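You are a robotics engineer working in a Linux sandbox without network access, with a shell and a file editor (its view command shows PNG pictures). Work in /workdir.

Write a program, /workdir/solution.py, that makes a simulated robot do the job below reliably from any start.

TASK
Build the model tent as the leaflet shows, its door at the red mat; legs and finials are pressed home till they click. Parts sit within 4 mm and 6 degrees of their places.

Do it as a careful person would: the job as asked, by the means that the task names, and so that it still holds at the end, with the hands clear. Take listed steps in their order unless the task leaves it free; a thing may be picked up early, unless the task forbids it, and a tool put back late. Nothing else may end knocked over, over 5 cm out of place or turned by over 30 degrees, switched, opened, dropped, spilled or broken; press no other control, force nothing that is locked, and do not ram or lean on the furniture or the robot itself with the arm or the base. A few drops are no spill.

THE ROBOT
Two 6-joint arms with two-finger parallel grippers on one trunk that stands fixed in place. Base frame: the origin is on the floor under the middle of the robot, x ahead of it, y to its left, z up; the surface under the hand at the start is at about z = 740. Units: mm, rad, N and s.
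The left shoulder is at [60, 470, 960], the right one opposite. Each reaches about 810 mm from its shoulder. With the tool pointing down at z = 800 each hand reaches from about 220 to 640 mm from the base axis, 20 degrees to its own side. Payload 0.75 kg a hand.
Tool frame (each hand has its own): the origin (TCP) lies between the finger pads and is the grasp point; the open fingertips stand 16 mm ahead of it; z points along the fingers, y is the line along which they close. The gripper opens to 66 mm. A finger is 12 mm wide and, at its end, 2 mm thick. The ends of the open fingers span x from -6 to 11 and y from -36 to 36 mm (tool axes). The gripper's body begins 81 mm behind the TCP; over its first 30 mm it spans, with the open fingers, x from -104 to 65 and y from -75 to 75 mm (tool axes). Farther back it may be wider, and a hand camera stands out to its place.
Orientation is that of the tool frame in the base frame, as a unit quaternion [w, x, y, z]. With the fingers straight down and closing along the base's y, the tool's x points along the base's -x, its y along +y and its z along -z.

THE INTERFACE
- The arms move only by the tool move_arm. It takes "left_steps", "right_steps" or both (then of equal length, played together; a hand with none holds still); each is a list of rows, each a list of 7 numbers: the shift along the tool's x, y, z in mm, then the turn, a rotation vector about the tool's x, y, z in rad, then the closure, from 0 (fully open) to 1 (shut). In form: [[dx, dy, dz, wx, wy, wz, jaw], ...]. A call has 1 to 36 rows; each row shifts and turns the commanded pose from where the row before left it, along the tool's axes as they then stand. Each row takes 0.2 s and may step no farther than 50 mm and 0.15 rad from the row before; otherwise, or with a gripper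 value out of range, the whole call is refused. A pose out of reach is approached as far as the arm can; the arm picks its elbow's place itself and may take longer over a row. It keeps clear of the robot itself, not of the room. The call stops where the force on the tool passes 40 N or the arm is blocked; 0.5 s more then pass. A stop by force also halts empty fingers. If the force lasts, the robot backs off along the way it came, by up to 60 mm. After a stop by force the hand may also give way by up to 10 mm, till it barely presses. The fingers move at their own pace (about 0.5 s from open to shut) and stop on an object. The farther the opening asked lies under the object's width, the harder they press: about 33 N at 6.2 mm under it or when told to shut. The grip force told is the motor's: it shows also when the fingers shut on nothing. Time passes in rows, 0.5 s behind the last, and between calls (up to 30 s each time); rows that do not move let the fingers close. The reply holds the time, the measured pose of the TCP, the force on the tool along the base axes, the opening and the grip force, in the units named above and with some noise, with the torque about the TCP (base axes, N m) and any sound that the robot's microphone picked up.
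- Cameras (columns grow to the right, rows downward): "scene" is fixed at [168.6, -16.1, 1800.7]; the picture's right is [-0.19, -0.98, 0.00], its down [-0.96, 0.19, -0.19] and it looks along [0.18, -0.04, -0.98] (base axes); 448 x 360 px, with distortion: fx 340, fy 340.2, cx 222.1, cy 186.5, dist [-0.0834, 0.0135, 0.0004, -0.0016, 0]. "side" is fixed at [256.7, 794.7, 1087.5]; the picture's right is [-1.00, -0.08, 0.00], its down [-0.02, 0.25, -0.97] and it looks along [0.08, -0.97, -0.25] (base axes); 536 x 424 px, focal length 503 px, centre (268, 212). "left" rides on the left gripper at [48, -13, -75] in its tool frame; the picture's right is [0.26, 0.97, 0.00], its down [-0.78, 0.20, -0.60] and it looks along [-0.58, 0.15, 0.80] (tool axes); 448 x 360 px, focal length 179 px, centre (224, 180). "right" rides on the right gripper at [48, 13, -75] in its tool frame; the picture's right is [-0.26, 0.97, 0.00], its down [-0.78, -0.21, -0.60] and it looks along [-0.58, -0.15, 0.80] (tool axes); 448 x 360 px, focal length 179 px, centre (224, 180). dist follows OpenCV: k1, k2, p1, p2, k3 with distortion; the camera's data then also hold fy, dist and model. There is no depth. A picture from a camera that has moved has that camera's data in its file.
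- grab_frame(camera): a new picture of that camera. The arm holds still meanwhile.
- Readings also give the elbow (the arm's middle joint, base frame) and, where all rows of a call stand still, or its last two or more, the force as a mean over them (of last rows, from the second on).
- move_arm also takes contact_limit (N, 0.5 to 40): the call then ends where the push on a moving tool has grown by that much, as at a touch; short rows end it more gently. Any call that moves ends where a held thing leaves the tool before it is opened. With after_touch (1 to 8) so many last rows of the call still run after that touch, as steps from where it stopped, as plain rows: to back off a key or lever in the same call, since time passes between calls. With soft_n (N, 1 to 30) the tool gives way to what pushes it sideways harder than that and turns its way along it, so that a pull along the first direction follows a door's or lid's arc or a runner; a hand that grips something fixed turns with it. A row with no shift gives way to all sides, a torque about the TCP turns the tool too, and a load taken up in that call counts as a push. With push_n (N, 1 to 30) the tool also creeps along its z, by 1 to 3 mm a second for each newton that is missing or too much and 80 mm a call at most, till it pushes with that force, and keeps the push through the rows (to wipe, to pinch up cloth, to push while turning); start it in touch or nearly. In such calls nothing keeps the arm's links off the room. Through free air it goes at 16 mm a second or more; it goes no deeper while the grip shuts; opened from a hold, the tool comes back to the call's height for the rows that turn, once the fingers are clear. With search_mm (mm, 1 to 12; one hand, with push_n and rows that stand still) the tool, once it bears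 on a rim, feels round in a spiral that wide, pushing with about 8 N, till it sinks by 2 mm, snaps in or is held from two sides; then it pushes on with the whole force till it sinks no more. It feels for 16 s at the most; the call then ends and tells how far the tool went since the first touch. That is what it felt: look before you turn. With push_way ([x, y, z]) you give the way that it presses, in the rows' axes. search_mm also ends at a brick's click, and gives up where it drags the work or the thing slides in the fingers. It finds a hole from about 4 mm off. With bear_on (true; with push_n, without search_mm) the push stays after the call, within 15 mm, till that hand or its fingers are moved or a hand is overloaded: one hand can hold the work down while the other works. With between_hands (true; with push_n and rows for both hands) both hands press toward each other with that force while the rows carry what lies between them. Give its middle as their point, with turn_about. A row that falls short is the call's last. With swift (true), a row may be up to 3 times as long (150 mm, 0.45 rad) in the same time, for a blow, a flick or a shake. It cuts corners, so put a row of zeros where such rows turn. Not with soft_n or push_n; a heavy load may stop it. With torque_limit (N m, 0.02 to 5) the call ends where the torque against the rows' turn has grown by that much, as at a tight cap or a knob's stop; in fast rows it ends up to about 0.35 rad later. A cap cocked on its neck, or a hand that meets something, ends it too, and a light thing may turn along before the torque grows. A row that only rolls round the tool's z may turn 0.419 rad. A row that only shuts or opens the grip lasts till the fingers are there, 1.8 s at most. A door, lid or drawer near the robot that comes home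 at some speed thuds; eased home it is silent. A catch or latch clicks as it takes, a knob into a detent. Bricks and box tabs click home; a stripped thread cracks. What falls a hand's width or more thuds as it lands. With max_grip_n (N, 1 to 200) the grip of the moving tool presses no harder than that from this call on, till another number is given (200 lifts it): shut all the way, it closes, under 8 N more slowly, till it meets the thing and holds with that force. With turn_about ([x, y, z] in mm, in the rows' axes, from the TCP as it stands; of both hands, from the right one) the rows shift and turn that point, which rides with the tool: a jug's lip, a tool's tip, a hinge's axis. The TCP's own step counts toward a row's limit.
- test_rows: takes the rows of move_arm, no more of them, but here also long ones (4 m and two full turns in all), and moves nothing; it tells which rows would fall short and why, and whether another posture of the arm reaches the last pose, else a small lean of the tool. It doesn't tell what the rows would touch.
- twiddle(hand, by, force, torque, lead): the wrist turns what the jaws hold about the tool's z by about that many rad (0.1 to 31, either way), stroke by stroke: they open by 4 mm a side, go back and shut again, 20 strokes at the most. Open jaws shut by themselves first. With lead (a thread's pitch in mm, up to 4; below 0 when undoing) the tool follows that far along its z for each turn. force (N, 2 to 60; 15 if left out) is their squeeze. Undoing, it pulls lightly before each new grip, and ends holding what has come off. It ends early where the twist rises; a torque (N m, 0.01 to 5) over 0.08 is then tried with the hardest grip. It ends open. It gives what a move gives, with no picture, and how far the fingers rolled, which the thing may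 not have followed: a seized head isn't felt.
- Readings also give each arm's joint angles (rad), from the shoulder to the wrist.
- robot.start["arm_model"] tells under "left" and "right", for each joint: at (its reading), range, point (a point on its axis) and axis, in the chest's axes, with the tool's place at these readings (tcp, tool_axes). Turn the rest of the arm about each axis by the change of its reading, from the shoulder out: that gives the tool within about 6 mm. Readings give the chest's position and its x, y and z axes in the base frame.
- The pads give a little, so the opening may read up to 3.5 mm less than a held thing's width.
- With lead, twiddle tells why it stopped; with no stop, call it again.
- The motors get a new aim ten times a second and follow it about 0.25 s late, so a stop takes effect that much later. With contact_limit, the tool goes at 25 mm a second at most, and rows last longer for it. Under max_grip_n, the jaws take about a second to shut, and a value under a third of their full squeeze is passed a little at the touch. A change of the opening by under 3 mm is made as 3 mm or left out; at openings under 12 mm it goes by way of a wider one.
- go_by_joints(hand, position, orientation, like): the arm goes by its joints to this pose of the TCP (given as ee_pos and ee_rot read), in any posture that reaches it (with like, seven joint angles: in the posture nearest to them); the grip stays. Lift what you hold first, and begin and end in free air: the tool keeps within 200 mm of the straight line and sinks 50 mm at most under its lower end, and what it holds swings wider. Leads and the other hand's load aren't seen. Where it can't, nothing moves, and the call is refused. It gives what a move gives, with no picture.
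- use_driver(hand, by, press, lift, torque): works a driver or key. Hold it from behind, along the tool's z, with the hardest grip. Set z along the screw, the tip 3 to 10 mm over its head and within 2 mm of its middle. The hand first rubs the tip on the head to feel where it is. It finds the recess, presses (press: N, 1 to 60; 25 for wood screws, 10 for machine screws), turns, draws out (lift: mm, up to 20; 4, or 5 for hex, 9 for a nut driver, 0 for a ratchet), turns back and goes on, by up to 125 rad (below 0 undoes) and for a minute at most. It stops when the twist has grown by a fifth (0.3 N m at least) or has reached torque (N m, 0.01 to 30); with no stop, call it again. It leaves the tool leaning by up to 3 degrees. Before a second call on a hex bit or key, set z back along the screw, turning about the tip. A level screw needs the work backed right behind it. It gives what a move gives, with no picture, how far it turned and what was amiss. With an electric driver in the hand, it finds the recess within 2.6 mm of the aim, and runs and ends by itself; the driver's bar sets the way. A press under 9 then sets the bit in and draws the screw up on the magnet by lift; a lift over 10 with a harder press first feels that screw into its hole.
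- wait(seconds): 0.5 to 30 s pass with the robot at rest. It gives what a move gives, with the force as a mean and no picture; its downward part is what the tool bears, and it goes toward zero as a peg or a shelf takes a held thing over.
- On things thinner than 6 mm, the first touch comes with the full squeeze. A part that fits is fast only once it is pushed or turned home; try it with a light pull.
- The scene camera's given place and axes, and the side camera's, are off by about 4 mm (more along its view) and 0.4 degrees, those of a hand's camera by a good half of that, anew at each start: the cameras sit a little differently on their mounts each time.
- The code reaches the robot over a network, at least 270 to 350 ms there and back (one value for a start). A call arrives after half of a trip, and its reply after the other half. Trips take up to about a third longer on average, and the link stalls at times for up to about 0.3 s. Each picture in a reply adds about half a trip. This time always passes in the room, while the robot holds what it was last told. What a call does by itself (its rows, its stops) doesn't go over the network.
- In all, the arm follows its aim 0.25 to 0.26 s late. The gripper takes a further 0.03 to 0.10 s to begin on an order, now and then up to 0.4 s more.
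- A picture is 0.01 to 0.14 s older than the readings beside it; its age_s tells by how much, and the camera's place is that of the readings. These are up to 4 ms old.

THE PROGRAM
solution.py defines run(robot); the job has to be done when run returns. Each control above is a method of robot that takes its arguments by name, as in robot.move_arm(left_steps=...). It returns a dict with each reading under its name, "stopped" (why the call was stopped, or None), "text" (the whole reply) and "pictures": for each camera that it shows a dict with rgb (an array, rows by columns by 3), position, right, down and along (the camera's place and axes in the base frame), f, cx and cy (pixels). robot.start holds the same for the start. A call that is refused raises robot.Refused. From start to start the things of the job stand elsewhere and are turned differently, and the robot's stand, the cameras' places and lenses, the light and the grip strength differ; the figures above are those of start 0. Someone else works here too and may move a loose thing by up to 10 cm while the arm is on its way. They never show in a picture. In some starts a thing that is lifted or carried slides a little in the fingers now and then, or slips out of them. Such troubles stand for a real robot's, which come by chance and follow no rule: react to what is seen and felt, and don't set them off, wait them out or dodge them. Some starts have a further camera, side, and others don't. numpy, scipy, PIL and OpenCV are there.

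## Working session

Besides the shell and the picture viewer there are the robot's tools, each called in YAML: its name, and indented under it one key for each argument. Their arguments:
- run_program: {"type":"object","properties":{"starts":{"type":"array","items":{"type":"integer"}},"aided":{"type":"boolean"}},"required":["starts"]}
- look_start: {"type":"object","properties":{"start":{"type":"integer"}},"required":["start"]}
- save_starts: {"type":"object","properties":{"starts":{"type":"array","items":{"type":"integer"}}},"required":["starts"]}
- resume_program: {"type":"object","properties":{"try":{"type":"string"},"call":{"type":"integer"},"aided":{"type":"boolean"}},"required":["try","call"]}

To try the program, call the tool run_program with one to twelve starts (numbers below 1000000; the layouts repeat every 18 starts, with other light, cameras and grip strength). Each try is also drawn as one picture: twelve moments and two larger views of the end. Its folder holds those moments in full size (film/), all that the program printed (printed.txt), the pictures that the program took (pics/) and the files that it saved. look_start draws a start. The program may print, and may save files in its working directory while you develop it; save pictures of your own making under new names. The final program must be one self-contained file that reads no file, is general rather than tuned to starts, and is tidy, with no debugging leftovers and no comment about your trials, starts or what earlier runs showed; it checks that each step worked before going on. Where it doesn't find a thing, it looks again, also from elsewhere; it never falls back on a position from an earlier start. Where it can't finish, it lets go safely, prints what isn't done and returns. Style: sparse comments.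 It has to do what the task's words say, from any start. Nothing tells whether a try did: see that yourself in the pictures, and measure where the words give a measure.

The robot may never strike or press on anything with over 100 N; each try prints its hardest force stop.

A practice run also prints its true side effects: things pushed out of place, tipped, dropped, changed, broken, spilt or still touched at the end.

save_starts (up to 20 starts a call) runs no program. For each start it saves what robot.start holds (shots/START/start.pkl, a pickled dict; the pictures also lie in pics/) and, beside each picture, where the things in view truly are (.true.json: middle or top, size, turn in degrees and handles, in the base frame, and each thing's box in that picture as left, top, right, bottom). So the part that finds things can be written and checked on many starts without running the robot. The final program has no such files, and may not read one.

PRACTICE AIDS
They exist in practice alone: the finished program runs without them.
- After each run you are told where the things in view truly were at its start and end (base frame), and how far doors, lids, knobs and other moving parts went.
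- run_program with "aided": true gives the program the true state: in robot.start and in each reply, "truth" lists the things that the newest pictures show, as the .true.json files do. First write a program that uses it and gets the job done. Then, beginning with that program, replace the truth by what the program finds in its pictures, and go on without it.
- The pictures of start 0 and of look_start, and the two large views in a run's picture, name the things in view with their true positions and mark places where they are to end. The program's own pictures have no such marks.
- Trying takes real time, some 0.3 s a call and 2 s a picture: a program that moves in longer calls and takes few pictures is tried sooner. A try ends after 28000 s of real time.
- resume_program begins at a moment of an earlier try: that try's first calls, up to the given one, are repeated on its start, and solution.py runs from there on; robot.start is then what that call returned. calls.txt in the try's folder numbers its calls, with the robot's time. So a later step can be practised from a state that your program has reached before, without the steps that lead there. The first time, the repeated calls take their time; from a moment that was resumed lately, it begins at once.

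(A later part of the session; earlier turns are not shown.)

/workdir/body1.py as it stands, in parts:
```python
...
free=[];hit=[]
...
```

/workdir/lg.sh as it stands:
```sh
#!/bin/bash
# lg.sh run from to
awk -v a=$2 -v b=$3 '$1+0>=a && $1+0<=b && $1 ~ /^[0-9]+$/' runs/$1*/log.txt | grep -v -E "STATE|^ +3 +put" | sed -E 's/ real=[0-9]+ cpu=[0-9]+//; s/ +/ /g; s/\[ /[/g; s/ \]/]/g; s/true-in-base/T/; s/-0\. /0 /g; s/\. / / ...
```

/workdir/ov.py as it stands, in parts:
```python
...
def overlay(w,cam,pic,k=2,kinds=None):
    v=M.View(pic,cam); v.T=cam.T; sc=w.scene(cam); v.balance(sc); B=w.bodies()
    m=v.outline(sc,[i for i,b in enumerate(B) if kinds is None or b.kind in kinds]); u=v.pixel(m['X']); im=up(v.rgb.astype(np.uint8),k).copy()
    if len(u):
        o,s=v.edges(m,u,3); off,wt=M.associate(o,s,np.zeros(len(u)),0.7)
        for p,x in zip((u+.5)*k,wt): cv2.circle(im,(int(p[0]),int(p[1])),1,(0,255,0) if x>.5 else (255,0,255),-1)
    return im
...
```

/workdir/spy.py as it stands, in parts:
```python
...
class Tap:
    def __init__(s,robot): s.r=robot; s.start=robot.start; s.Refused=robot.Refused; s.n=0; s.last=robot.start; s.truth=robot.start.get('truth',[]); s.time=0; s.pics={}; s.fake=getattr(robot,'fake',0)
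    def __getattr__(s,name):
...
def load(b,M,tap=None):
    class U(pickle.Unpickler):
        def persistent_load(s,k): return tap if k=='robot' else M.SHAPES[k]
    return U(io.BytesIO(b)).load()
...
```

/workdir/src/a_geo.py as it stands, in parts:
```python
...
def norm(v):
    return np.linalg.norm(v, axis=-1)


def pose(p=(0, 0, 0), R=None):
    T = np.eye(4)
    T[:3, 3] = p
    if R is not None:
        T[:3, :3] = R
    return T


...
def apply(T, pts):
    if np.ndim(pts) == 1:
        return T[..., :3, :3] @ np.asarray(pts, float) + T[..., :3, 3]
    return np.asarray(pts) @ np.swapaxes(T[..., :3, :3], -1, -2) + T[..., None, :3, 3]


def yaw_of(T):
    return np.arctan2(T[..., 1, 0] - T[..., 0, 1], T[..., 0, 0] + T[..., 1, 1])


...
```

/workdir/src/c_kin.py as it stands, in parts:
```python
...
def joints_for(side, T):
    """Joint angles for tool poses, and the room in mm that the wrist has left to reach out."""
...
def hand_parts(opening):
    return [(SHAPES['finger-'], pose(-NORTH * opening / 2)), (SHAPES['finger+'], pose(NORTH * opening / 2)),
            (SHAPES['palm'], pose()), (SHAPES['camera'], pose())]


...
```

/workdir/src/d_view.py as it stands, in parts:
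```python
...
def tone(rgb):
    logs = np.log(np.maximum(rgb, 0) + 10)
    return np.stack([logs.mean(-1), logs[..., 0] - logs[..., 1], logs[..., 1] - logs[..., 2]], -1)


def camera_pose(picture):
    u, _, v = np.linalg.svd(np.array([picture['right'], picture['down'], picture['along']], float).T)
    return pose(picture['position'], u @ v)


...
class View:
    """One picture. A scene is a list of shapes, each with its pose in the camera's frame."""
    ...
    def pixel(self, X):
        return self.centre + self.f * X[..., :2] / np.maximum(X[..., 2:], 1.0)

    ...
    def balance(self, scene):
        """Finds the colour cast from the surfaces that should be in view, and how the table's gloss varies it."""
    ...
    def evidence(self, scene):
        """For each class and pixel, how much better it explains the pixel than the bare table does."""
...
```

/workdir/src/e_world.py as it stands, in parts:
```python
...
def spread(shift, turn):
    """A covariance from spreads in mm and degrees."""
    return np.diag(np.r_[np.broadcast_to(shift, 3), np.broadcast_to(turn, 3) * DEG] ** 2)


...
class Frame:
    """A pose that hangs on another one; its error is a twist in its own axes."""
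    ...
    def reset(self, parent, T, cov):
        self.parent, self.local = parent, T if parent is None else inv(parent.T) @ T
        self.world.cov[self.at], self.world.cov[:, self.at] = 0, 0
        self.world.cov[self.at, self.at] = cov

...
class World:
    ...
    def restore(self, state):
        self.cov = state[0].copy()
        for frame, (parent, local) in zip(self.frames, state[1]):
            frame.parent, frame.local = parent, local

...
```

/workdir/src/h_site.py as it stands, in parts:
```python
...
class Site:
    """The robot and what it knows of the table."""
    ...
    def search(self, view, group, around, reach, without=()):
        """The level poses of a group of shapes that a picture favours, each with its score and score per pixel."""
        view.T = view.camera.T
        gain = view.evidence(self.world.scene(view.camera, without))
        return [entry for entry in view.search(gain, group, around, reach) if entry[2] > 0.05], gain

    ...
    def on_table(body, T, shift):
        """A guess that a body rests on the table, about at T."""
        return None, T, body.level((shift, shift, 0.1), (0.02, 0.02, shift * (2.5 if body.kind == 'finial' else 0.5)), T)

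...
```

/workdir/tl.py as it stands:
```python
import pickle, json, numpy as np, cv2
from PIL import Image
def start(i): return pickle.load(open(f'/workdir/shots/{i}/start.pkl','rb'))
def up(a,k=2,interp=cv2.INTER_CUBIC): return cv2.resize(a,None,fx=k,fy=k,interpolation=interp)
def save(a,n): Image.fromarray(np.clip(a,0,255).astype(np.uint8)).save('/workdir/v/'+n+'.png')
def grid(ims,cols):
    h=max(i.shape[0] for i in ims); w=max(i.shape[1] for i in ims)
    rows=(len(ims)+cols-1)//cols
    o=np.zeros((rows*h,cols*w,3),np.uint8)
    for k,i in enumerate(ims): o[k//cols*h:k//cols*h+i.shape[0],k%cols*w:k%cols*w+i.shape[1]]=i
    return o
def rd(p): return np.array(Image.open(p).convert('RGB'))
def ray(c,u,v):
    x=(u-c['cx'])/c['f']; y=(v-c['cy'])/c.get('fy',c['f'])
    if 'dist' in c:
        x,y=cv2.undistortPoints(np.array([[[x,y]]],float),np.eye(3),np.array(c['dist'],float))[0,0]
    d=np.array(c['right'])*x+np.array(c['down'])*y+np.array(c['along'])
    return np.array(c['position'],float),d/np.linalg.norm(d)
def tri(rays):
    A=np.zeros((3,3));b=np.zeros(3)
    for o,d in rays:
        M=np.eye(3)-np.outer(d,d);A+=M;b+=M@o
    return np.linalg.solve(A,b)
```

View /workdir/v/a.png

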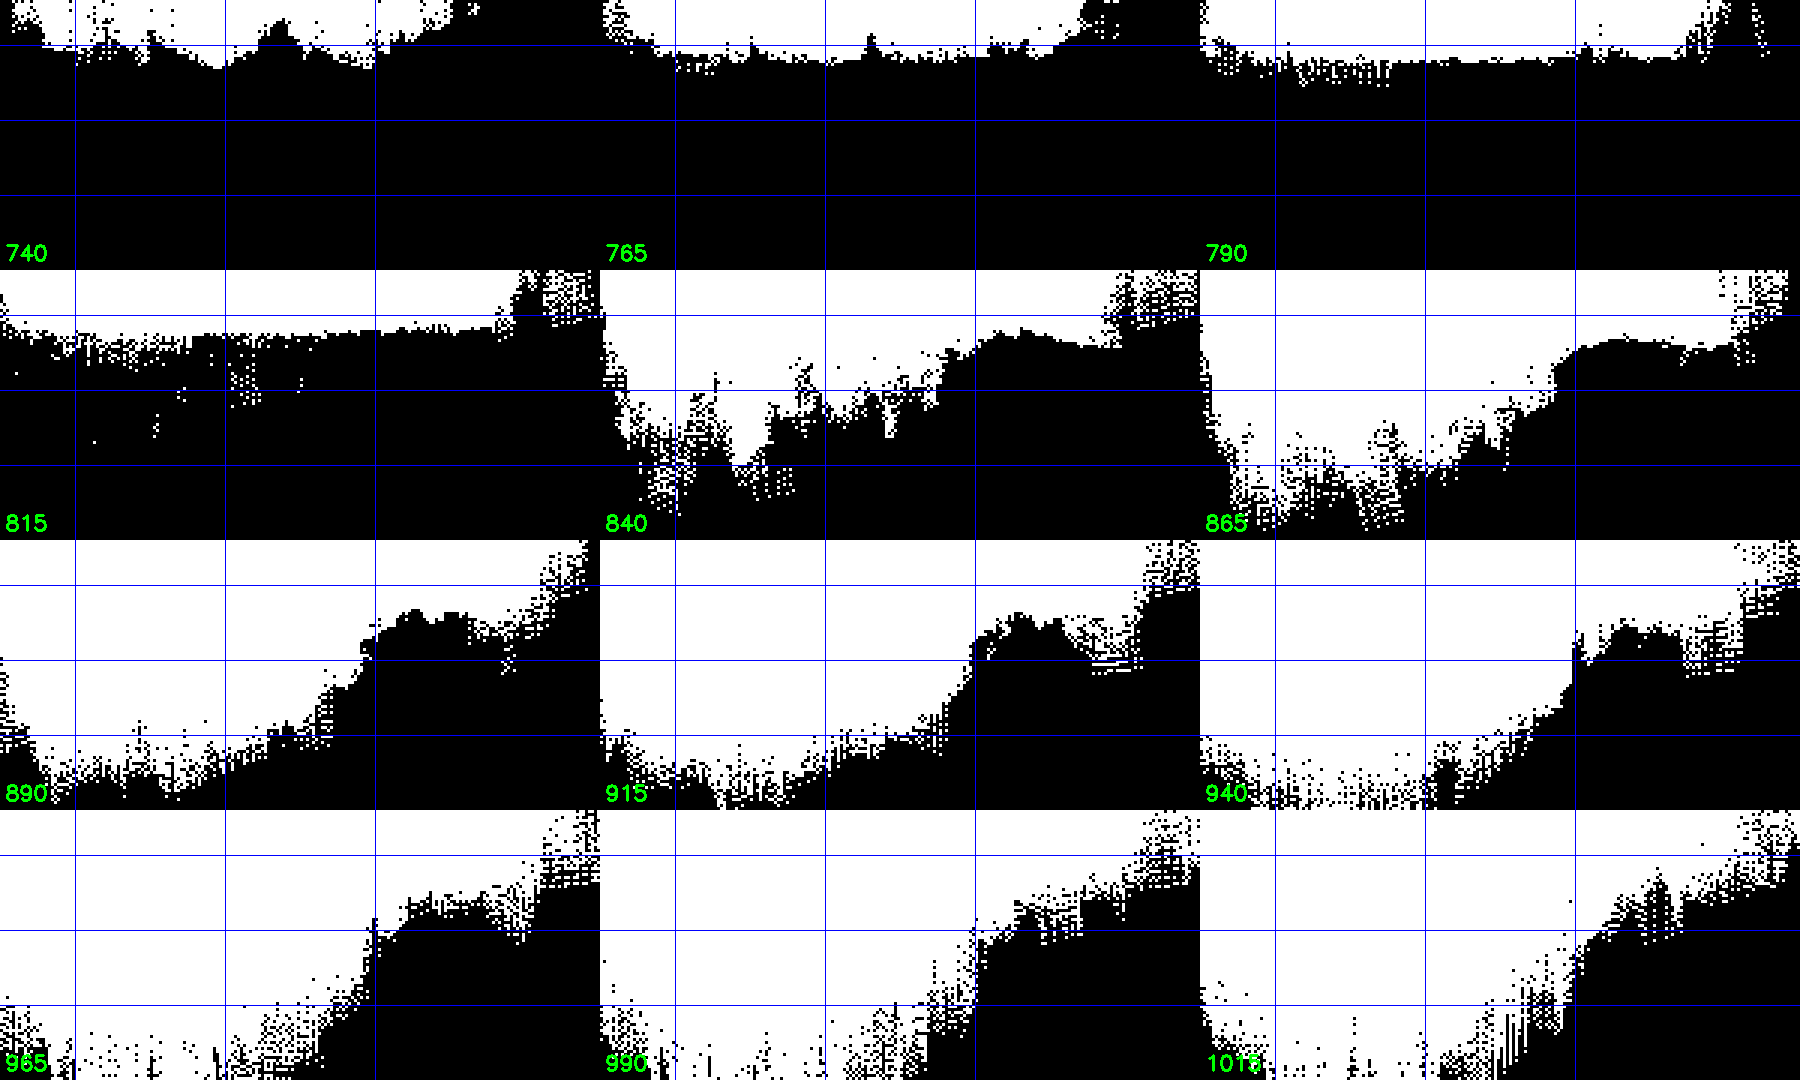

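```bash
cd /workdir; cat > /tmp/d3.py <<'E'
import sys; sys.path.insert(0,'/workdir')
from body1 import *
def dist(X,x0,z0): 
    d=np.c_[X[:,0]-x0,X[:,2]-z0]; return norm(np.maximum(d,0))+np.minimum(d.max(1),0)
def parts(T,o): return [apply(T@L,s.hull) for s,L in hand_parts(o)[:2]]+[apply(T,so.pts) for so in SHAPES['palm'].solids]+[apply(T,SHAPES['camera'].hull)]
for x0,z0 in ((160,820),(160,830),(160,840),(175,850)):
    H=np.array([[dist(X,x0,z0).min() for X in parts(T,o)] for T,o in hit]); F=np.array([[dist(X,x0,z0).min() for X in parts(T,o)] for T,o in free[::2]])
    print(x0,z0,'hit',np.percentile(H.min(1),[5,25,50,75,90,95,99]).round(),'free min by part',np.percentile(F,0.1,0).round())
    for k in range(6): m=H.argmin(1)==k; print('   part',k,m.sum(),np.percentile(H.min(1)[m],[5,50,90,100]).round() if m.any() else '')
for (T,o),h in zip(hit,H):
    if h.min()>8: print(T[:3,3].round(),(T[:3,3]-T[:3,2]*WRIST).round(),h.round(),joints_for('right',T)[0].round(2))
E
python /tmp/d3.py | head -70
```

```text
160 820 hit [ 8. 18. 21. 25. 34. 50. 72.] free min by part [18. 17. 15. 30.  9.  8.]
   part 0 120 [17. 21. 34. 81.]
   part 1 135 [16. 22. 38. 95.]
   part 2 38 [ 7. 17. 29. 63.]
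   part 3 1 [3. 3. 3. 3.]
   part 4 32 [ 4. 17. 26. 34.]
   part 5 18 [-13.  14.  21.  28.]
160 830 hit [ 3. 11. 18. 22. 30. 41. 63.] free min by part [ 9.  9. 10. 27. -0.  1.]
   part 0 120 [ 8. 18. 31. 71.]
   part 1 129 [ 7. 20. 32. 85.]
   part 2 41 [ 5. 12. 22. 53.]
   part 3 2 [-3. 13. 27. 31.]
   part 4 32 [-5. 11. 24. 28.]
   part 5 20 [-13.   7.  18.  19.]
160 840 hit [-5.  5. 14. 20. 25. 33. 53.] free min by part [ -1.  -1.   2.  19. -10.  -2.]
   part 0 118 [-2. 18. 25. 61.]
   part 1 120 [-3. 18. 30. 75.]
   part 2 44 [-1. 10. 16. 43.]
   part 3 4 [-2. 17. 20. 21.]
   part 4 36 [-15.   6.  21.  26.]
   part 5 22 [-15.   4.  14.  17.]
175 850 hit [-17.  -7.  -0.   5.  12.  21.  42.] free min by part [-11. -11.  -9.   8. -20. -17.]
   part 0 117 [-12.   3.  12.  51.]
   part 1 126 [-13.   3.  17.  65.]
   part 2 44 [-12.  -4.   1.  33.]
   part 3 2 [-19.  -5.   8.  11.]
   part 4 34 [-25.  -8.   7.  11.]
   part 5 21 [-28. -10.   4.   7.]
[200. -44. 831.] [ 169.  -36. 1028.] [23. 12. 50. 72. 73. 48.] [ 1.33  0.5   1.65 -0.19  0.99  1.08]
[ 193. -204.  815.] [ 213. -227. 1012.] [15. 14. 39. 64. 48. 66.] [ 1.01  0.15  2.33  0.26  0.64 -2.32]
[186.  43. 836.] [ 181.   42. 1035.] [10. 10. 65. 85. 67. 77.] [ 1.34  0.74  1.2  -0.02  1.19 -1.78]
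[ 188. -189.  842.] [ 174.  -97. 1019.] [12. 12. 26. 62. 47. 61.] [ 1.28  0.37  1.92 -0.21  1.3  -1.75]
[ 193. -481.  871.] [ 226. -504. 1067.] [  9.  27. 113. 124.  96. 109.] [-0.2  -0.4   2.66  0.09  1.06  1.61]
[192. -91. 827.] [ 230. -118. 1021.] [ 9. 16. 53. 74. 60. 76.] [ 1.12  0.37  1.92  0.31  0.84 -2.53]
[ 148. -378.  901.] [ 152. -234. 1039.] [ 44.  35.  61.  85.  35. 112.] [ 1.2  -0.02  2.43 -0.24  1.52  0.29]
[ 212. -185.  797.] [ 217. -173.  996.] [21.  9. 32. 48. 29. 59.] [ 1.08  0.3   2.16 -0.01  0.75 -1.64]
[ 178. -407.  883.] [ 313. -354. 1020.] [ 11.  28.  86. 110.  99. 106.] [ 0.43  0.1   2.36  0.04  1.5  -1.98]
[ 194. -254.  845.] [ 154. -177. 1024.] [34.  8. 40. 64. 25. 70.] [ 1.26  0.16  2.25 -0.36  1.09 -0.06]
[ 120. -384.  916.] [ 164. -279. 1080.] [ 51.  53. 117. 125.  74. 146.] [ 1.07 -0.26  2.49 -0.05  1.51 -0.22]
[ 203. -266.  832.] [ 211. -177. 1010.] [12. 38. 50. 60. 74. 30.] [ 1.09  0.25  2.17 -0.18  1.16  2.6 ]
[ 212. -236.  813.] [ 209. -243. 1013.] [44.  9. 41. 63. 47. 47.] [ 0.99  0.11  2.39  0.01  0.61 -1.17]
[ 173. -499.  908.] [ 324. -553. 1027.] [ 53.  36.  93. 128. 117. 110.] [-0.31  0.07  2.36  0.03  1.64  2.23]
[ 196. -231.  833.] [ 197. -239. 1033.] [28. 11. 61. 83. 67. 65.] [ 1.04  0.03  2.38  0.04  0.69 -1.46]
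[ 184. -498.  894.] [ 266. -425. 1061.] [ 35.  27.  90. 124. 112. 117.] [ 0.21 -0.23  2.55 -0.28  1.35  0.1 ]
[ 191. -143.  833.] [ 168. -174. 1029.] [11. 20. 49. 72. 46. 74.] [ 1.22  0.16  2.22 -0.1   0.58 -2.16]
[ 198. -166.  811.] [ 243. -108.  996.] [13. 21. 27. 56. 42. 62.] [ 1.1   0.46  1.86  0.07  1.19 -2.33]
[ 190. -452.  879.] [ 236. -278.  965.] [36. 13. 14. 54. 53. 58.] [ 0.83  0.25  2.45 -0.43  1.52  0.63]
[ 173. -480.  904.] [ 326. -460. 1031.] [ 53.  34. 110. 130. 119. 110.] [ 0.04  0.03  2.39 -0.07  1.59  1.23]
[219.  -8. 810.] [ 195.   28. 1005.] [10. 41. 22. 53. 39. 40.] [ 1.31  0.75  1.29 -0.17  1.25 -2.63]
[206.  53. 804.] [248.  61. 999.] [37. 16. 45. 62. 42. 52.] [ 1.23  0.94  0.94  0.19  1.37 -1.05]
[ 164. -413.  916.] [ 156. -236. 1008.] [67. 46. 33. 69. 66. 91.] [ 1.18  0.08  2.46 -0.39  1.65  0.74]
[ 194. -201.  814.] [ 248. -253.  999.] [17. 10. 35. 62. 47. 62.] [ 0.86  0.18  2.34  0.62  0.69 -2.52]
[ 225. -379.  825.] [ 223. -354. 1023.] [13. 77. 55. 72. 73. 48.] [ 0.62 -0.12  2.63 -0.16  0.71  1.93]
[ 156. -417.  932.] [ 280. -467. 1081.] [ 77.  62. 141. 148. 113. 157.] [ 0.02 -0.25  2.48  0.26  1.6   0.65]
[ 196. -445.  893.] [ 308. -371. 1041.] [ 43.  42. 124. 126. 139.  96.] [ 0.38  0.01  2.38 -0.14  1.48  2.24]
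[ 216. -186.  854.] [ 117. -165. 1026.] [ 8. 73. 33. 69. 49. 60.] [ 1.39  0.16  2.24 -0.71  0.9  -2.32]
[ 182. -453.  887.] [ 360. -448.  976.] [ 21.  35. 103. 122. 106. 115.] [ 0.07  0.29  2.3   0.04  1.66 -0.22]
[ 190. -450.  903.] [ 255. -286.  997.] [18. 71. 38. 84. 94. 70.] [ 0.75  0.15  2.41 -0.38  1.62 -2.51]
[ 216. -136.  801.] [ 235. -158.  998.] [41.  9. 30. 52. 38. 66.] [ 1.06  0.35  2.06  0.21  0.69 -1.84]
[209. -69. 830.] [243.  30. 999.] [12. 42. 28. 63. 52. 64.] [ 1.22  0.81  1.18 -0.01  1.7  -2.28]
[ 201. -494.  908.] [ 235. -675.  985.] [23. 85. 24. 67. 69. 89.] [-0.87  0.19  2.41  0.48  1.65 -0.44]
[ 109. -338.  890.] [  68. -318. 1084.] [ 27.  22. 107. 127.  97. 122.] [ 1.52 -0.52  2.68 -0.24  1.09 -0.73]
[ 160. -504.  912.] [ 297. -507. 1058.] [ 29.  65. 118. 135. 131. 116.] [-0.16 -0.12  2.45 -0.09  1.56 -2.35]
[ 328. -151.  768.] [ 174. -214.  878.] [ 49. 116.  22.  11.  35.  27.] [ 1.15  0.61  2.33 -2.26  0.85 -1.4 ]
[ 213. -116.  846.] [ 160.  -83. 1036.] [12. 68. 49. 80. 69. 61.] [ 1.32  0.36  1.86 -0.35  1.04 -2.68]
[ 224. -338.  820.] [ 239. -251.  999.] [14. 68. 28. 63. 51. 57.] [ 0.89  0.18  2.36 -0.26  1.03 -2.79]
[ 226. -175.  826.] [ 210. -180. 1025.] [78.  9. 50. 73. 56. 60.] [ 1.09  0.2   2.17 -0.09  0.71 -0.9 ]
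[ 204. -509.  886.] [ 279. -483. 1069.] [ 49.  30. 121. 137. 122. 128.] [-0.06 -0.22  2.51 -0.16  1.24 -1.02]
[ 295. -391.  780.] [ 285. -547.  904.] [ 87.  93.  88.  78.  11. 144.] [-0.33  0.47  2.51  1.19  0.95  1.65]
[219.  33. 815.] [ 235.   40. 1014.] [59. 17. 53. 69. 50. 67.] [ 1.24  0.82  1.12  0.07  1.27 -1.19]
```

```bash
cd /workdir; grep -E "PICK|SEAT|HAUL|HAND_O|LAY|SETB|WEIGH" runs/016_start47/log.txt | sed -E 's/ real.*//; s/ +/ /g; s/ tilt180//' | cut -c1-110 | awk '!s[substr($0,5)]++' | tail -42; n=$(grep -m1 'PICK.*finial' runs/016_start47/log.txt | awk '{print $1}'); ./lg.sh 016_start47 $n $((n+45)) 170
```

```text
 93 SEAT right base [90. 60. 15.] t=233
 112 PICK left leg [ 4. -1. 82.] tilt5 t=274
 123 SEAT left base [ 90. -60. 15.] t=305
 126 SETBACK in swing the arm was stopped on its way
 132 SEAT left base [ 90. -60. 15.] t=352
 142 SEAT left base [ 90. -60. 15.] t=406
 152 SEAT left base [ 90. -60. 15.] t=461
 162 SEAT left base [ 90. -60. 15.] t=516
 172 SEAT left base [ 90. -60. 15.] t=571
 182 SEAT left base [ 90. -60. 15.] t=626
 192 SEAT left base [ 90. -60. 15.] t=680
 202 SEAT left base [ 90. -60. 15.] t=734
 212 SEAT left base [ 90. -60. 15.] t=790
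 231 HAUL wall holder right [-20. 0.] turn -15 grip [ 33.1 -57.1 92. ] t=837
 248 PICK right end wall [35. -0. 81.] tilt55 t=885
 258 HAND_OVER right [320. -90. 850.] t=911
 274 SEAT left base [-90. 0. 15.] t=954
 306 PICK right window wall [-1. -9. 82.] tilt16 t=1015
 317 SEAT right base [ 0. 60. 15.] t=1046
 335 PICK right end wall [ 4. 0. 82.] tilt5 t=1094
 346 SEAT right base [90. 0. 15.] t=1127
 363 PICK right door wall [21. -0. 82.] tilt30 t=1166
 375 SEAT right base [ 0. -60. 15.] t=1201
 393 PICK left gable frame [-0. -2. 51.] tilt35 t=1243
 404 SEAT left base [-90. 0. 101.] t=1273
 429 PICK left gable frame [ 1. 4. 50.] tilt10 t=1323
 441 SEAT left base [ 90. 0. 101.] t=1356
 459 PICK right ridge pole [-1. 0. 18.] tilt25 t=1399
 471 SEAT right base [ 0. 0. 151.] t=1436
 490 PICK left roof [-16. 0. 78.] tilt30 t=1483
 495 WEIGH roof moved [-46.7 86. 0.1] turn [-0. 0. 0.3] roof[-4.9 8. 0.5]t0/0
 495 SETBACK in pick the roof has moved
 495 PICK left roof [-17. 0. 78.] tilt35 t=1508
 506 SEAT left base [ 0. 0. 104.] t=1529
 529 PICK right finial [-8. -0. 23.] tilt65 t=1578
 533 SETBACK in pick the finial is not where it was
 536 PICK right finial [-8. -0. 23.] tilt65 t=1611
 547 SEAT right base [-88. -0. 165.] t=1639
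 564 PICK right finial [-10. 0. 17.] tilt100 t=1677
 570 PICK right finial [-10. -0. 17.] tilt100 t=1705
 582 SEAT right base [ 90. 0. 165.] t=1736
 650 SETBACK in seat the finial does not go in
 529 look r:base16/68 roof486/71 l:roof717/76 | T[-0.2 -1 143] est[0.1 -0.3 143.4] yaw0 tilt0 foot105
 529 BEGIN t=1578
 529 PICK right finial [-8 0 23] tilt65 t=1578
 529 SWING left [339 392 1038] tilt35 t=1578
 531 SWING right [428 -141 802] tilt20 t=1593
 533 look r:base599/58 fini40/37 | T[67.2 124.7 8] est[66.3 126.2 8.3] yaw-65 tilt86 foot-1
 533 SETBACK in pick the finial is not where it was
 533 RECOVER t=1599
 533 REVIEW t=1599
 533 SWING right [339 -392 1038] tilt35 t=1599
 536 look s:base44/74 | T[67.2 124.7 8] est[66.3 126.3 8.3] yaw-65 tilt86 foot-1
 536 BEGIN t=1611
 536 PICK right finial [-8 0 23] tilt65 t=1611
 536 SWING right [428 -141 802] tilt20 t=1611
 539 look r:base590/60 fini41/35 | T[67.2 124.7 8] est[66.3 126.3 8.3] yaw-65 tilt86 foot-1
 540 line [0.4 2.4 -22] miss [-0.2 1 0.9] rot [0.1 0 -0] F [-3 -3 1] o 32.9
 541 look r:base613/56 fini47/33 | T[67.2 124.7 8] est[66.3 126.3 8.3] yaw-65 tilt86 foot-1
 542 line [-0.2 -1 -23] miss [-1.8 0.3 -0.9] rot [0.2 0 0] F [0 0 1] o 32.9
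 543 look r:base444/59 fini62/36 | T[67.2 124.7 8] est[66.3 126.2 8.3] yaw-65 tilt86 foot-1
 544 line [1.7 -0.1 0.9] miss [1.1 -1.2 -0.5] rot [-0.2 -0.3 0.2] F [-5 -3 2] o 32.9
 546 line [0 0 35] miss [3.1 1.2 6.4] rot [0.4 -0.9 -0] F [1 0 -3] o 15.4
 547 look r:base618/60 fini58/43 | T[63 124.7 50] est[62.1 126.1 50.1] yaw73 tilt86 foot40
 547 SEAT right base [-88 0 165] tilt180 t=1639
 547 SWING right [541 19 963] tilt66 t=1639
 549 SWING left [496 100 998] tilt50 t=1650
 552 look l:fini19/69 r:fini58/53 | T[-87.3 0.5 204] est[-86.4 -0.7 204.6] yaw55 tilt2 foot190
 553 line [2 -0.2 0.8] miss [0.4 -0.5 -1.5] rot [-0.2 0.2 -0.1] F [-4 -2 1] o 15.4
 555 look l:fini19/70 r:fini57/56 | T[-89 1.9 204] est[-88 0.1 204.2] yaw55 tilt2 foot190
 556 line [0.3 0.2 -2.8] miss [1 -0.6 -0.7] rot [-0.2 -0.1 0] F [2 0 3] o 15.4
 557 line [-1 0.6 -3.3] miss [-0.3 0.5 -0.9] rot [0.4 0 0.1] F [2 1 2] o 15.4
 558 line [0.3 -0.5 -10.1] miss [-0.7 0.5 1.8] rot [0.5 0.1 0.1] F [2 0 2] o 15.4
 559 line [0.7 -0.5 -9.8] miss [-0.2 0.8 2.1] rot [0.4 0 0.1] F [0 0 3] o 15.4
 560 ! None heard: snap
 560 push -11.0 at [-1.1 -0.2 0.5] rot [-0.4 0 0.2] F [-1 2 16]
 562 line [0 0 30] miss [0.6 0 -1.3] rot [-0.2 0 0.2] F [-2 0 -3] o 33.2
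 564 look l:fini29/66 r:fini64/65 | T[-90.5 0.1 179] est[-88.4 -0.5 179.6] yaw55 tilt0 foot166
 564 BEGIN t=1677
 564 PICK right finial [-10 0 17] tilt100 t=1677
 564 SWING left [339 392 1038] tilt35 t=1677
 565 SWING right [541 -136 804] tilt15 t=1686
 567 look r:base312/65 fini54/16 | finial[0.1 12.1 0.2]t85/86
 567 SETBACK in pick the finial is not where it was
 567 RECOVER t=1692
 567 REVIEW t=1692
 567 SWING right [339 -392 1038] tilt35 t=1692
 570 look s:base44/74 | finial[0.1 12.1 0.2]t85/86
 570 BEGIN t=1705
 570 PICK right finial [-10 0 17] tilt100 t=1705
 570 SWING right [541 -136 804] tilt15 t=1705
 573 look r:base291/66 fini56/14 | finial[0.1 12.1 0.2]t85/86
 574 line [2.2 0.6 -21.4] miss [-1.1 0.9 -0.9] rot [-0.1 0.6 0.2] F [-9 -6 2] o 33.2
```

```bash
cd /workdir; ./lg.sh 016_start47 574 600 170; rm -f v/*; python ov.py 016_start47 539 543 547 567 573 581 crop=150,100,330,260 k=3 cols=3 kinds=finial
```

```text
 574 line [2.2 0.6 -21.4] miss [-1.1 0.9 -0.9] rot [-0.1 0.6 0.2] F [-9 -6 2] o 33.2
 575 look r:base210/67 fini61/13 | finial[0.1 12.1 0.2]t85/86
 576 line [1.8 -0.6 -21.3] miss [-0.9 -0.9 -0.8] rot [-0.3 0.5 0.3] F [-6 -3 2] o 33.2
 577 look r:base196/68 fini70/12 | finial[0.1 12.1 0.2]t85/86
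 578 line [1.6 1.2 0.8] miss [2.7 0.5 4.3] rot [0.3 -0.4 -0.2] F [8 5 -3] o 33.2
 579 line [-2.7 -0.5 -4.3] miss [0.5 0.1 -0.7] rot [0 -0.5 0] F [2 2 1] o 33.2
 581 line [0 0 35] miss [0.5 0.5 2] rot [0.2 -0.4 0.3] F [0 0 -2] o 12.9
 582 look r:base250/65 fini61/12 | finial[0.5 9.4 -0.6]t85/99
 582 SEAT right base [90 0 165] tilt180 t=1736
 582 SWING right [361 -14 956] tilt100 t=1736
 584 SWING left [334 97 1024] tilt50 t=1749
 587 look l:base23/79 r:fini60/13 | T[89.3 -0.8 204] est[89.9 0.9 207.9] yaw-54 tilt176 foot190
 588 line [-0.3 0.7 -2.4] miss [0.1 0 -1.9] rot [0.1 0.4 -0] F [-1 -6 2] o 12.9
 590 look l:base22/83 r:roof266/31 gabl40/23 ridg104/25 fini60/8 | T[89 -1.8 201] est[89.4 -0.1 204.3] yaw-54 tilt176 foot186
 591 line [-0.5 -0.3 -2.8] miss [0 0.5 -1.1] rot [0 0.3 -0.1] F [-1 -8 3] o 12.9
 592 line [0 -0.5 -13.9] miss [-0.1 0.7 7] rot [0.5 -0.4 -0] F [-1 -8 7] o 12.9
 593 line [0.1 -0.7 12] miss [0.4 1.2 1.3] rot [0.2 0.2 0.1] F [1 8 -4] o 12.9
 595 look l:base21/83 r:fini61/26 | T[88.8 -2.7 204] est[89.1 -1 208] yaw-53 tilt176 foot190
 596 line [-0.5 -1.2 -2.5] miss [-0.1 -0.4 -1.1] rot [0.3 0.4 -0.1] F [0 -5 3] o 12.9
 598 look l:base20/82 r:roof266/27 gabl38/21 ridg104/16 fini60/9 | T[89.3 -0.7 201] est[89.7 0.3 205] yaw-54 tilt176 foot187
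 599 line [-0.2 0.1 -3.6] miss [-0.4 -0.3 -0.1] rot [0 0.4 -0.2] F [-1 -6 2] o 12.9
 600 line [0.4 0.3 -14.9] miss [-0.5 0.3 7] rot [0.5 -0.9 -0.1] F [0 -8 7] o 12.9Traceback (most recent call last):
  File "/workdir/ov.py", line 25, in <module>
    save(grid(ims,int(opt.get('cols',2))),'a')
         ~~~~^^^^^^^^^^^^^^^^^^^^^^^^^^^^
  File "/workdir/tl.py", line 7, in grid
    h=max(i.shape[0] for i in ims); w=max(i.shape[1] for i in ims)
ValueError: max() iterable argument is empty
```

View /workdir/v/a.png

```text
The path /workdir/v/a.png does not exist. Please provide a valid path.
```

```bash
cd /workdir; sed -i "s/getattr(robot,'fake',0)/getattr(type(robot),'fake',0)/" spy.py; ls runs/016_start47/pics | tail -60 | grep png | tr '\n' ' '; grep -n "grab" runs/016_start47/calls.txt | sed -n '1,3p;$p' | cut -c1-150; cat tl.py
```

```text
648_right.png 652_left.png 653_right.png 655_left.png 656_right.png 660_left.png 661_right.png 663_left.png 664_right.png 669_left.png 670_right.png 672_left.png 673_right.png 678_left.png 679_right.png 681_left.png 682_right.png 686_left.png 687_right.png 689_left.png 690_right.png 694_left.png 695_right.png 697_left.png 698_right.png 702_left.png 703_right.png 705_left.png 706_right.png 713_scene.png 3:3 5.7 s grab_frame
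4:4 10.8 s grab_frame
5:5 11.7 s grab_frame
654:654 1866.9 s grab_frame
import pickle, json, numpy as np, cv2
from PIL import Image
def start(i): return pickle.load(open(f'/workdir/shots/{i}/start.pkl','rb'))
def up(a,k=2,interp=cv2.INTER_CUBIC): return cv2.resize(a,None,fx=k,fy=k,interpolation=interp)
def save(a,n): Image.fromarray(np.clip(a,0,255).astype(np.uint8)).save('/workdir/v/'+n+'.png')
def grid(ims,cols):
    h=max(i.shape[0] for i in ims); w=max(i.shape[1] for i in ims)
    rows=(len(ims)+cols-1)//cols
    o=np.zeros((rows*h,cols*w,3),np.uint8)
    for k,i in enumerate(ims): o[k//cols*h:k//cols*h+i.shape[0],k%cols*w:k%cols*w+i.shape[1]]=i
    return o
def rd(p): return np.array(Image.open(p).convert('RGB'))
def ray(c,u,v):
    x=(u-c['cx'])/c['f']; y=(v-c['cy'])/c.get('fy',c['f'])
    if 'dist' in c:
        x,y=cv2.undistortPoints(np.array([[[x,y]]],float),np.eye(3),np.array(c['dist'],float))[0,0]
    d=np.array(c['right'])*x+np.array(c['down'])*y+np.array(c['along'])
    return np.array(c['position'],float),d/np.linalg.norm(d)
def tri(rays):
    A=np.zeros((3,3));b=np.zeros(3)
    for o,d in rays:
        M=np.eye(3)-np.outer(d,d);A+=M;b+=M@o
    return np.linalg.solve(A,b)
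```

```bash
cd /workdir; cat > raw.py <<'E'
"""raw.py RUN n1 n2 .. [crop= k= cols=]: raw pictures by call number"""
import sys,glob,json
from tl import *
d=glob.glob(f'runs/{sys.argv[1]}*')[0]; a=sys.argv[2:]; opt={x.split('=')[0]:x.split('=')[1] for x in a if '=' in x}; k=int(opt.get('k',2))
calls=[int(l.split()[0]) for l in open(d+'/calls.txt') if 'grab_frame' in l]
P=sorted([p for p in glob.glob(d+'/pics/*.png') if not p.split('/')[-1].startswith('000')],key=lambda p:int(p.split('/')[-1].split('_')[0]))
ims=[]
for n in [int(x) for x in a if '=' not in x]:
    i=min(range(len(calls)),key=lambda i:abs(calls[i]-n)); im=rd(P[i])
    if 'crop' in opt: x0,y0,x1,y1=map(int,opt['crop'].split(',')); im=im[y0:y1,x0:x1]
    im=up(im,k).copy(); cv2.putText(im,str(calls[i]),(5,20),0,.7,(255,255,0),2); ims.append(im)
save(grid(ims,int(opt.get('cols',2))),'a'); print(len(calls),len(P))
E
python raw.py 016_start47 539 543 547 567 573 582 crop=140,70,330,230 k=3 cols=3
```

```text
207 207
```

View /workdir/v/a.png

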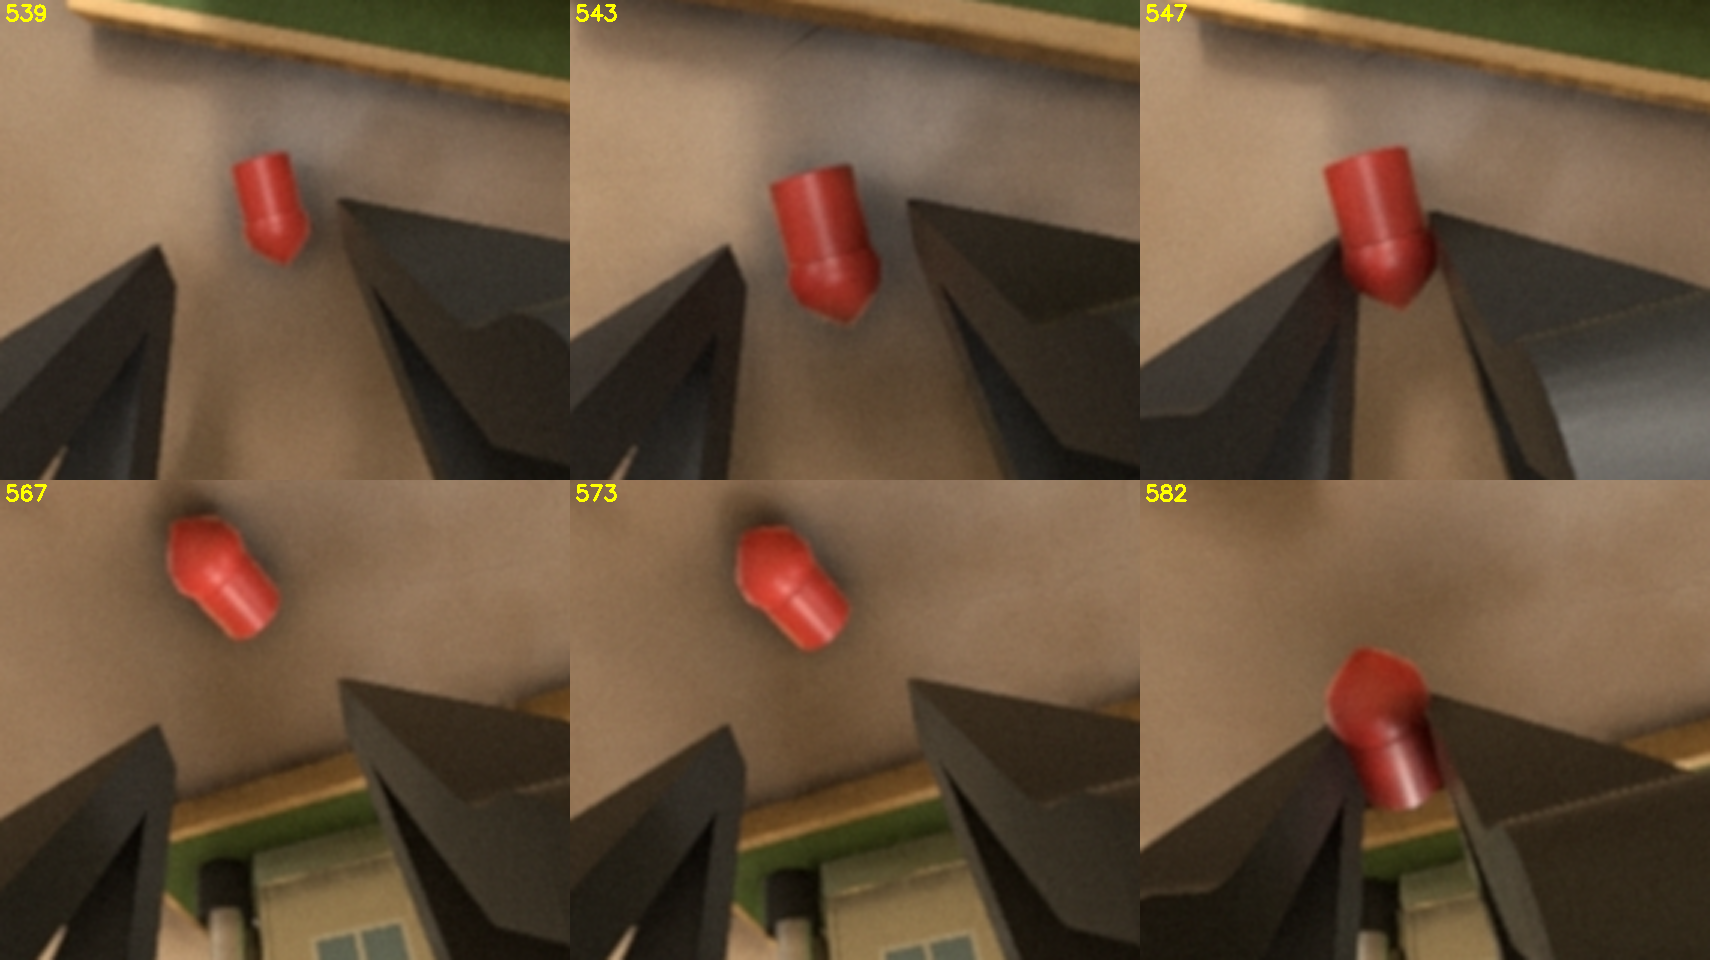

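```bash
cd /workdir; cat > /tmp/d4.py <<'E'
import sys,glob; sys.path.insert(0,'/workdir/src'); sys.path.insert(0,'/workdir')
from k_build import *; from tl import *
np.set_printoptions(precision=2,suppress=True)
for d in sorted(glob.glob('/workdir/runs/016*'))+sorted(glob.glob('/workdir/runs/01[2-5]*'))[:5]:
  for cam in ('right','scene'):
    A=[];Mt=[]
    for p in sorted(glob.glob(d+f'/pics/*_{cam}.png'))[::2]:
        t=tone(cv2.GaussianBlur(rd(p).astype(np.float32),(0,0),.7)); m=(abs(t[...,1]-.23)<.13)&(abs(t[...,2]-.25)<.15)&(t[...,0]>4.5)
        if m.mean()<.2: continue
        t=t-(np.median(t[m],0)-TONES[1]); n,L,st,_=cv2.connectedComponentsWithStats((t[...,1]>.6).astype(np.uint8))
        for k in range(1,n):
            if 15<st[k,4]<3000:
                b=(L==k).astype(np.uint8); ring=(cv2.dilate(b,np.ones((9,9)))>0)&(b==0); core=cv2.erode(b,np.ones((3,3)))>0
                (Mt if (t[ring][:,1]<0).mean()>.1 else A).append(t[core])
    for nm,X in (('fin',A),('mat',Mt)):
        if X and sum(map(len,X))>20: X=np.vstack(X); print(d[-11:],cam,nm,len(X),X.mean(0),X.std(0),np.corrcoef(X.T)[[0,0,1],[1,2,2]])
E
python /tmp/d4.py
```

```text
016_start36 right fin 3655 [4.58 0.98 0.2 ] [0.33 0.15 0.08] [-0.71 -0.67  0.7 ]
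016_start36 right mat 788 [4.71 0.92 0.14] [0.07 0.05 0.02] [ 0.04  0.06 -0.18]
016_start36 scene fin 207 [4.71 0.85 0.16] [0.12 0.06 0.03] [-0.86 -0.88  0.7 ]
016_start36 scene mat 99 [4.6  0.91 0.16] [0.02 0.02 0.01] [-0.05 -0.2  -0.01]
016_start37 right fin 5898 [4.45 0.99 0.21] [0.31 0.11 0.08] [-0.49 -0.63  0.46]
016_start37 right mat 178 [4.78 0.93 0.15] [0.05 0.03 0.02] [ 0.03  0.04 -0.8 ]
016_start37 scene fin 295 [4.67 0.9  0.15] [0.05 0.04 0.02] [-0.41 -0.35  0.25]
016_start40 right fin 11707 [4.57 0.98 0.2 ] [0.28 0.11 0.08] [-0.35 -0.67  0.29]
016_start40 right mat 2193 [4.67 0.95 0.13] [0.15 0.05 0.03] [ 0.02  0.02 -0.26]
016_start40 scene fin 192 [4.73 0.87 0.14] [0.13 0.08 0.03] [-0.77 -0.73  0.46]
016_start40 scene mat 125 [4.49 0.9  0.15] [0.02 0.02 0.02] [-0.59  0.4  -0.57]
016_start41 right fin 5905 [4.54 1.02 0.21] [0.29 0.11 0.07] [-0.62 -0.56  0.62]
016_start41 right mat 2319 [4.48 0.96 0.14] [0.12 0.04 0.02] [-0.39 -0.1   0.16]
016_start41 scene fin 198 [4.57 0.9  0.14] [0.05 0.04 0.02] [-0.35 -0.48 -0.3 ]
016_start44 right fin 4586 [4.5  0.97 0.18] [0.25 0.1  0.07] [-0.62 -0.71  0.5 ]
016_start44 scene fin 131 [4.8  0.81 0.13] [0.07 0.04 0.02] [-0.79 -0.83  0.67]
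016_start44 scene mat 54 [4.64 0.89 0.16] [0.01 0.03 0.02] [-0.73  0.37 -0.58]
016_start47 right fin 18899 [3.94 0.95 0.21] [0.62 0.11 0.09] [-0.08 -0.26  0.33]
016_start47 right mat 2701 [4.36 0.96 0.16] [0.34 0.07 0.07] [-0.56 -0.86  0.58]
016_start47 scene fin 272 [4.72 0.87 0.15] [0.05 0.04 0.02] [-0.38 -0.21  0.02]
012_start18 right fin 383 [4.71 0.95 0.15] [0.13 0.07 0.04] [-0.69 -0.71  0.41]
012_start18 right mat 172 [4.63 0.96 0.13] [0.04 0.03 0.03] [-0.24 -0.03 -0.65]
012_start18 scene fin 51 [4.52 0.91 0.18] [0.11 0.06 0.03] [-0.74 -0.58  0.13]
012_start19 right fin 493 [4.68 0.98 0.17] [0.11 0.07 0.05] [-0.72 -0.87  0.54]
012_start19 right mat 126 [4.69 0.96 0.12] [0.04 0.03 0.03] [ 0.25 -0.1  -0.72]
012_start19 scene fin 58 [4.57 0.91 0.15] [0.05 0.04 0.03] [-0.3  -0.53  0.31]
012_start20 right fin 302 [4.64 0.92 0.17] [0.23 0.1  0.06] [-0.79 -0.95  0.76]
012_start20 scene fin 40 [4.62 0.89 0.13] [0.05 0.05 0.03] [ 0.03 -0.67  0.06]
012_start21 right fin 69 [4.6  0.93 0.15] [0.39 0.15 0.05] [-0.95 -0.78  0.77]
012_start22 right fin 470 [4.62 0.94 0.19] [0.16 0.13 0.07] [ 0.3  -0.87 -0.43]
012_start22 right mat 161 [4.6  0.97 0.15] [0.04 0.03 0.02] [-0.16 -0.25 -0.38]
012_start22 scene fin 23 [4.68 0.86 0.15] [0.11 0.07 0.02] [-0.87 -0.62  0.35]
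```

```bash
cd /workdir; cat > /tmp/d5.py <<'E'
import sys,glob,json; sys.path.insert(0,'/workdir/src'); sys.path.insert(0,'/workdir')
from k_build import *; from tl import *; from ov import overlay
np.set_printoptions(precision=2,suppress=True,linewidth=200)
def pic(run,n):
    d=glob.glob(f'/workdir/runs/{run}*')[0]; calls=[int(l.split()[0]) for l in open(d+'/calls.txt') if 'grab_frame' in l]
    P=sorted([p for p in glob.glob(d+'/pics/*.png') if not p.split('/')[-1].startswith('000')],key=lambda p:int(p.split('/')[-1].split('_')[0]))
    p=P[min(range(len(calls)),key=lambda i:abs(calls[i]-n))]; c=json.load(open(p[:-3]+'json')); c['rgb']=rd(p); return c
ims=[]
for run,n,xy in (('016_start47',539,(421,-139)),('016_start47',543,(421,-139)),('016_start47',573,(543,-150)),('016_start47',577,(543,-150)),('016_start40',428,(274,-225)),('016_start40',450,(274,-225))):
    c=pic(run,n); w=World(); cam=Frame(w,None,camera_pose(c),spread((1,1,4),.3)); v=View(c,cam); v.balance([])
    gain=v.evidence([]); F=v.search(gain,[(SHAPES['finial'],RESTING['finial'])],np.array(xy),40)
    print(n,[(round(s),round(yaw_of(T)/DEG),round(p,2)) for s,T,p in F])
    for s,T,p in F:
        f=Frame(w,None,pose(),np.eye(6),'finial'); f.reset(*Site.on_table(f,T@RESTING['finial'],3)); st=w.save()
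        print('   ',list(w.fit(v,[f]).values()),end='')
        if T is F[0][1]:
            u=v.pixel(apply(inv(cam.T)@f.T,UP*13)).astype(int); im=overlay(w,cam,c,6); ims.append(im[max(u[1]-40,0)*6:(u[1]+40)*6,max(u[0]-40,0)*6:(u[0]+40)*6])
        w.restore(st); f.shape=None
    print()
save(grid(ims,3),'a')
E
python /tmp/d5.py
```

```text
539 [(945, -50, np.float32(0.99)), (933, -43, np.float32(0.98)), (900, 138, np.float32(0.94))]
    [(44, np.float64(0.4085030576170917))]    [(44, np.float64(0.4011289645821062))]    [(41, np.float64(0.24542299707605114))]
543 [(2076, -47, np.float64(1.06)), (2020, -50, np.float64(1.06)), (1845, 134, np.float64(0.95))]
    [(61, np.float64(0.3749615470330689))]    [(63, np.float64(0.3663879945086644))]    [(61, np.float64(0.19640070304051727))]
573 [(1312, -59, np.float64(1.0)), (1301, -47, np.float64(1.0)), (1272, 133, np.float64(0.95))]
    [(47, np.float64(0.43048013920849637))]    [(52, np.float64(0.3874187374867225))]    [(58, np.float64(0.2223521741417665))]
577 [(1996, -53, np.float64(1.02)), (1956, 130, np.float64(0.98)), (1800, -50, np.float64(0.97))]
    [(58, np.float64(0.45518099862722455))]    [(75, np.float64(0.2191064371424134))]    [(60, np.float64(0.4504458441582823))]
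428 [(134, -29, np.float32(0.54)), (134, 125, np.float32(0.54)), (123, 151, np.float32(0.52))]
    [(16, np.float64(0.5234903467331024))]    [(15, np.float64(0.5605327561265793))]    [(17, np.float64(0.5380001205271966))]
450 [(32, 103, np.float32(0.26)), (31, 154, np.float32(0.23)), (28, -77, np.float32(0.22))]
    []    []    [(10, np.float64(0.4739238620285021))]
```

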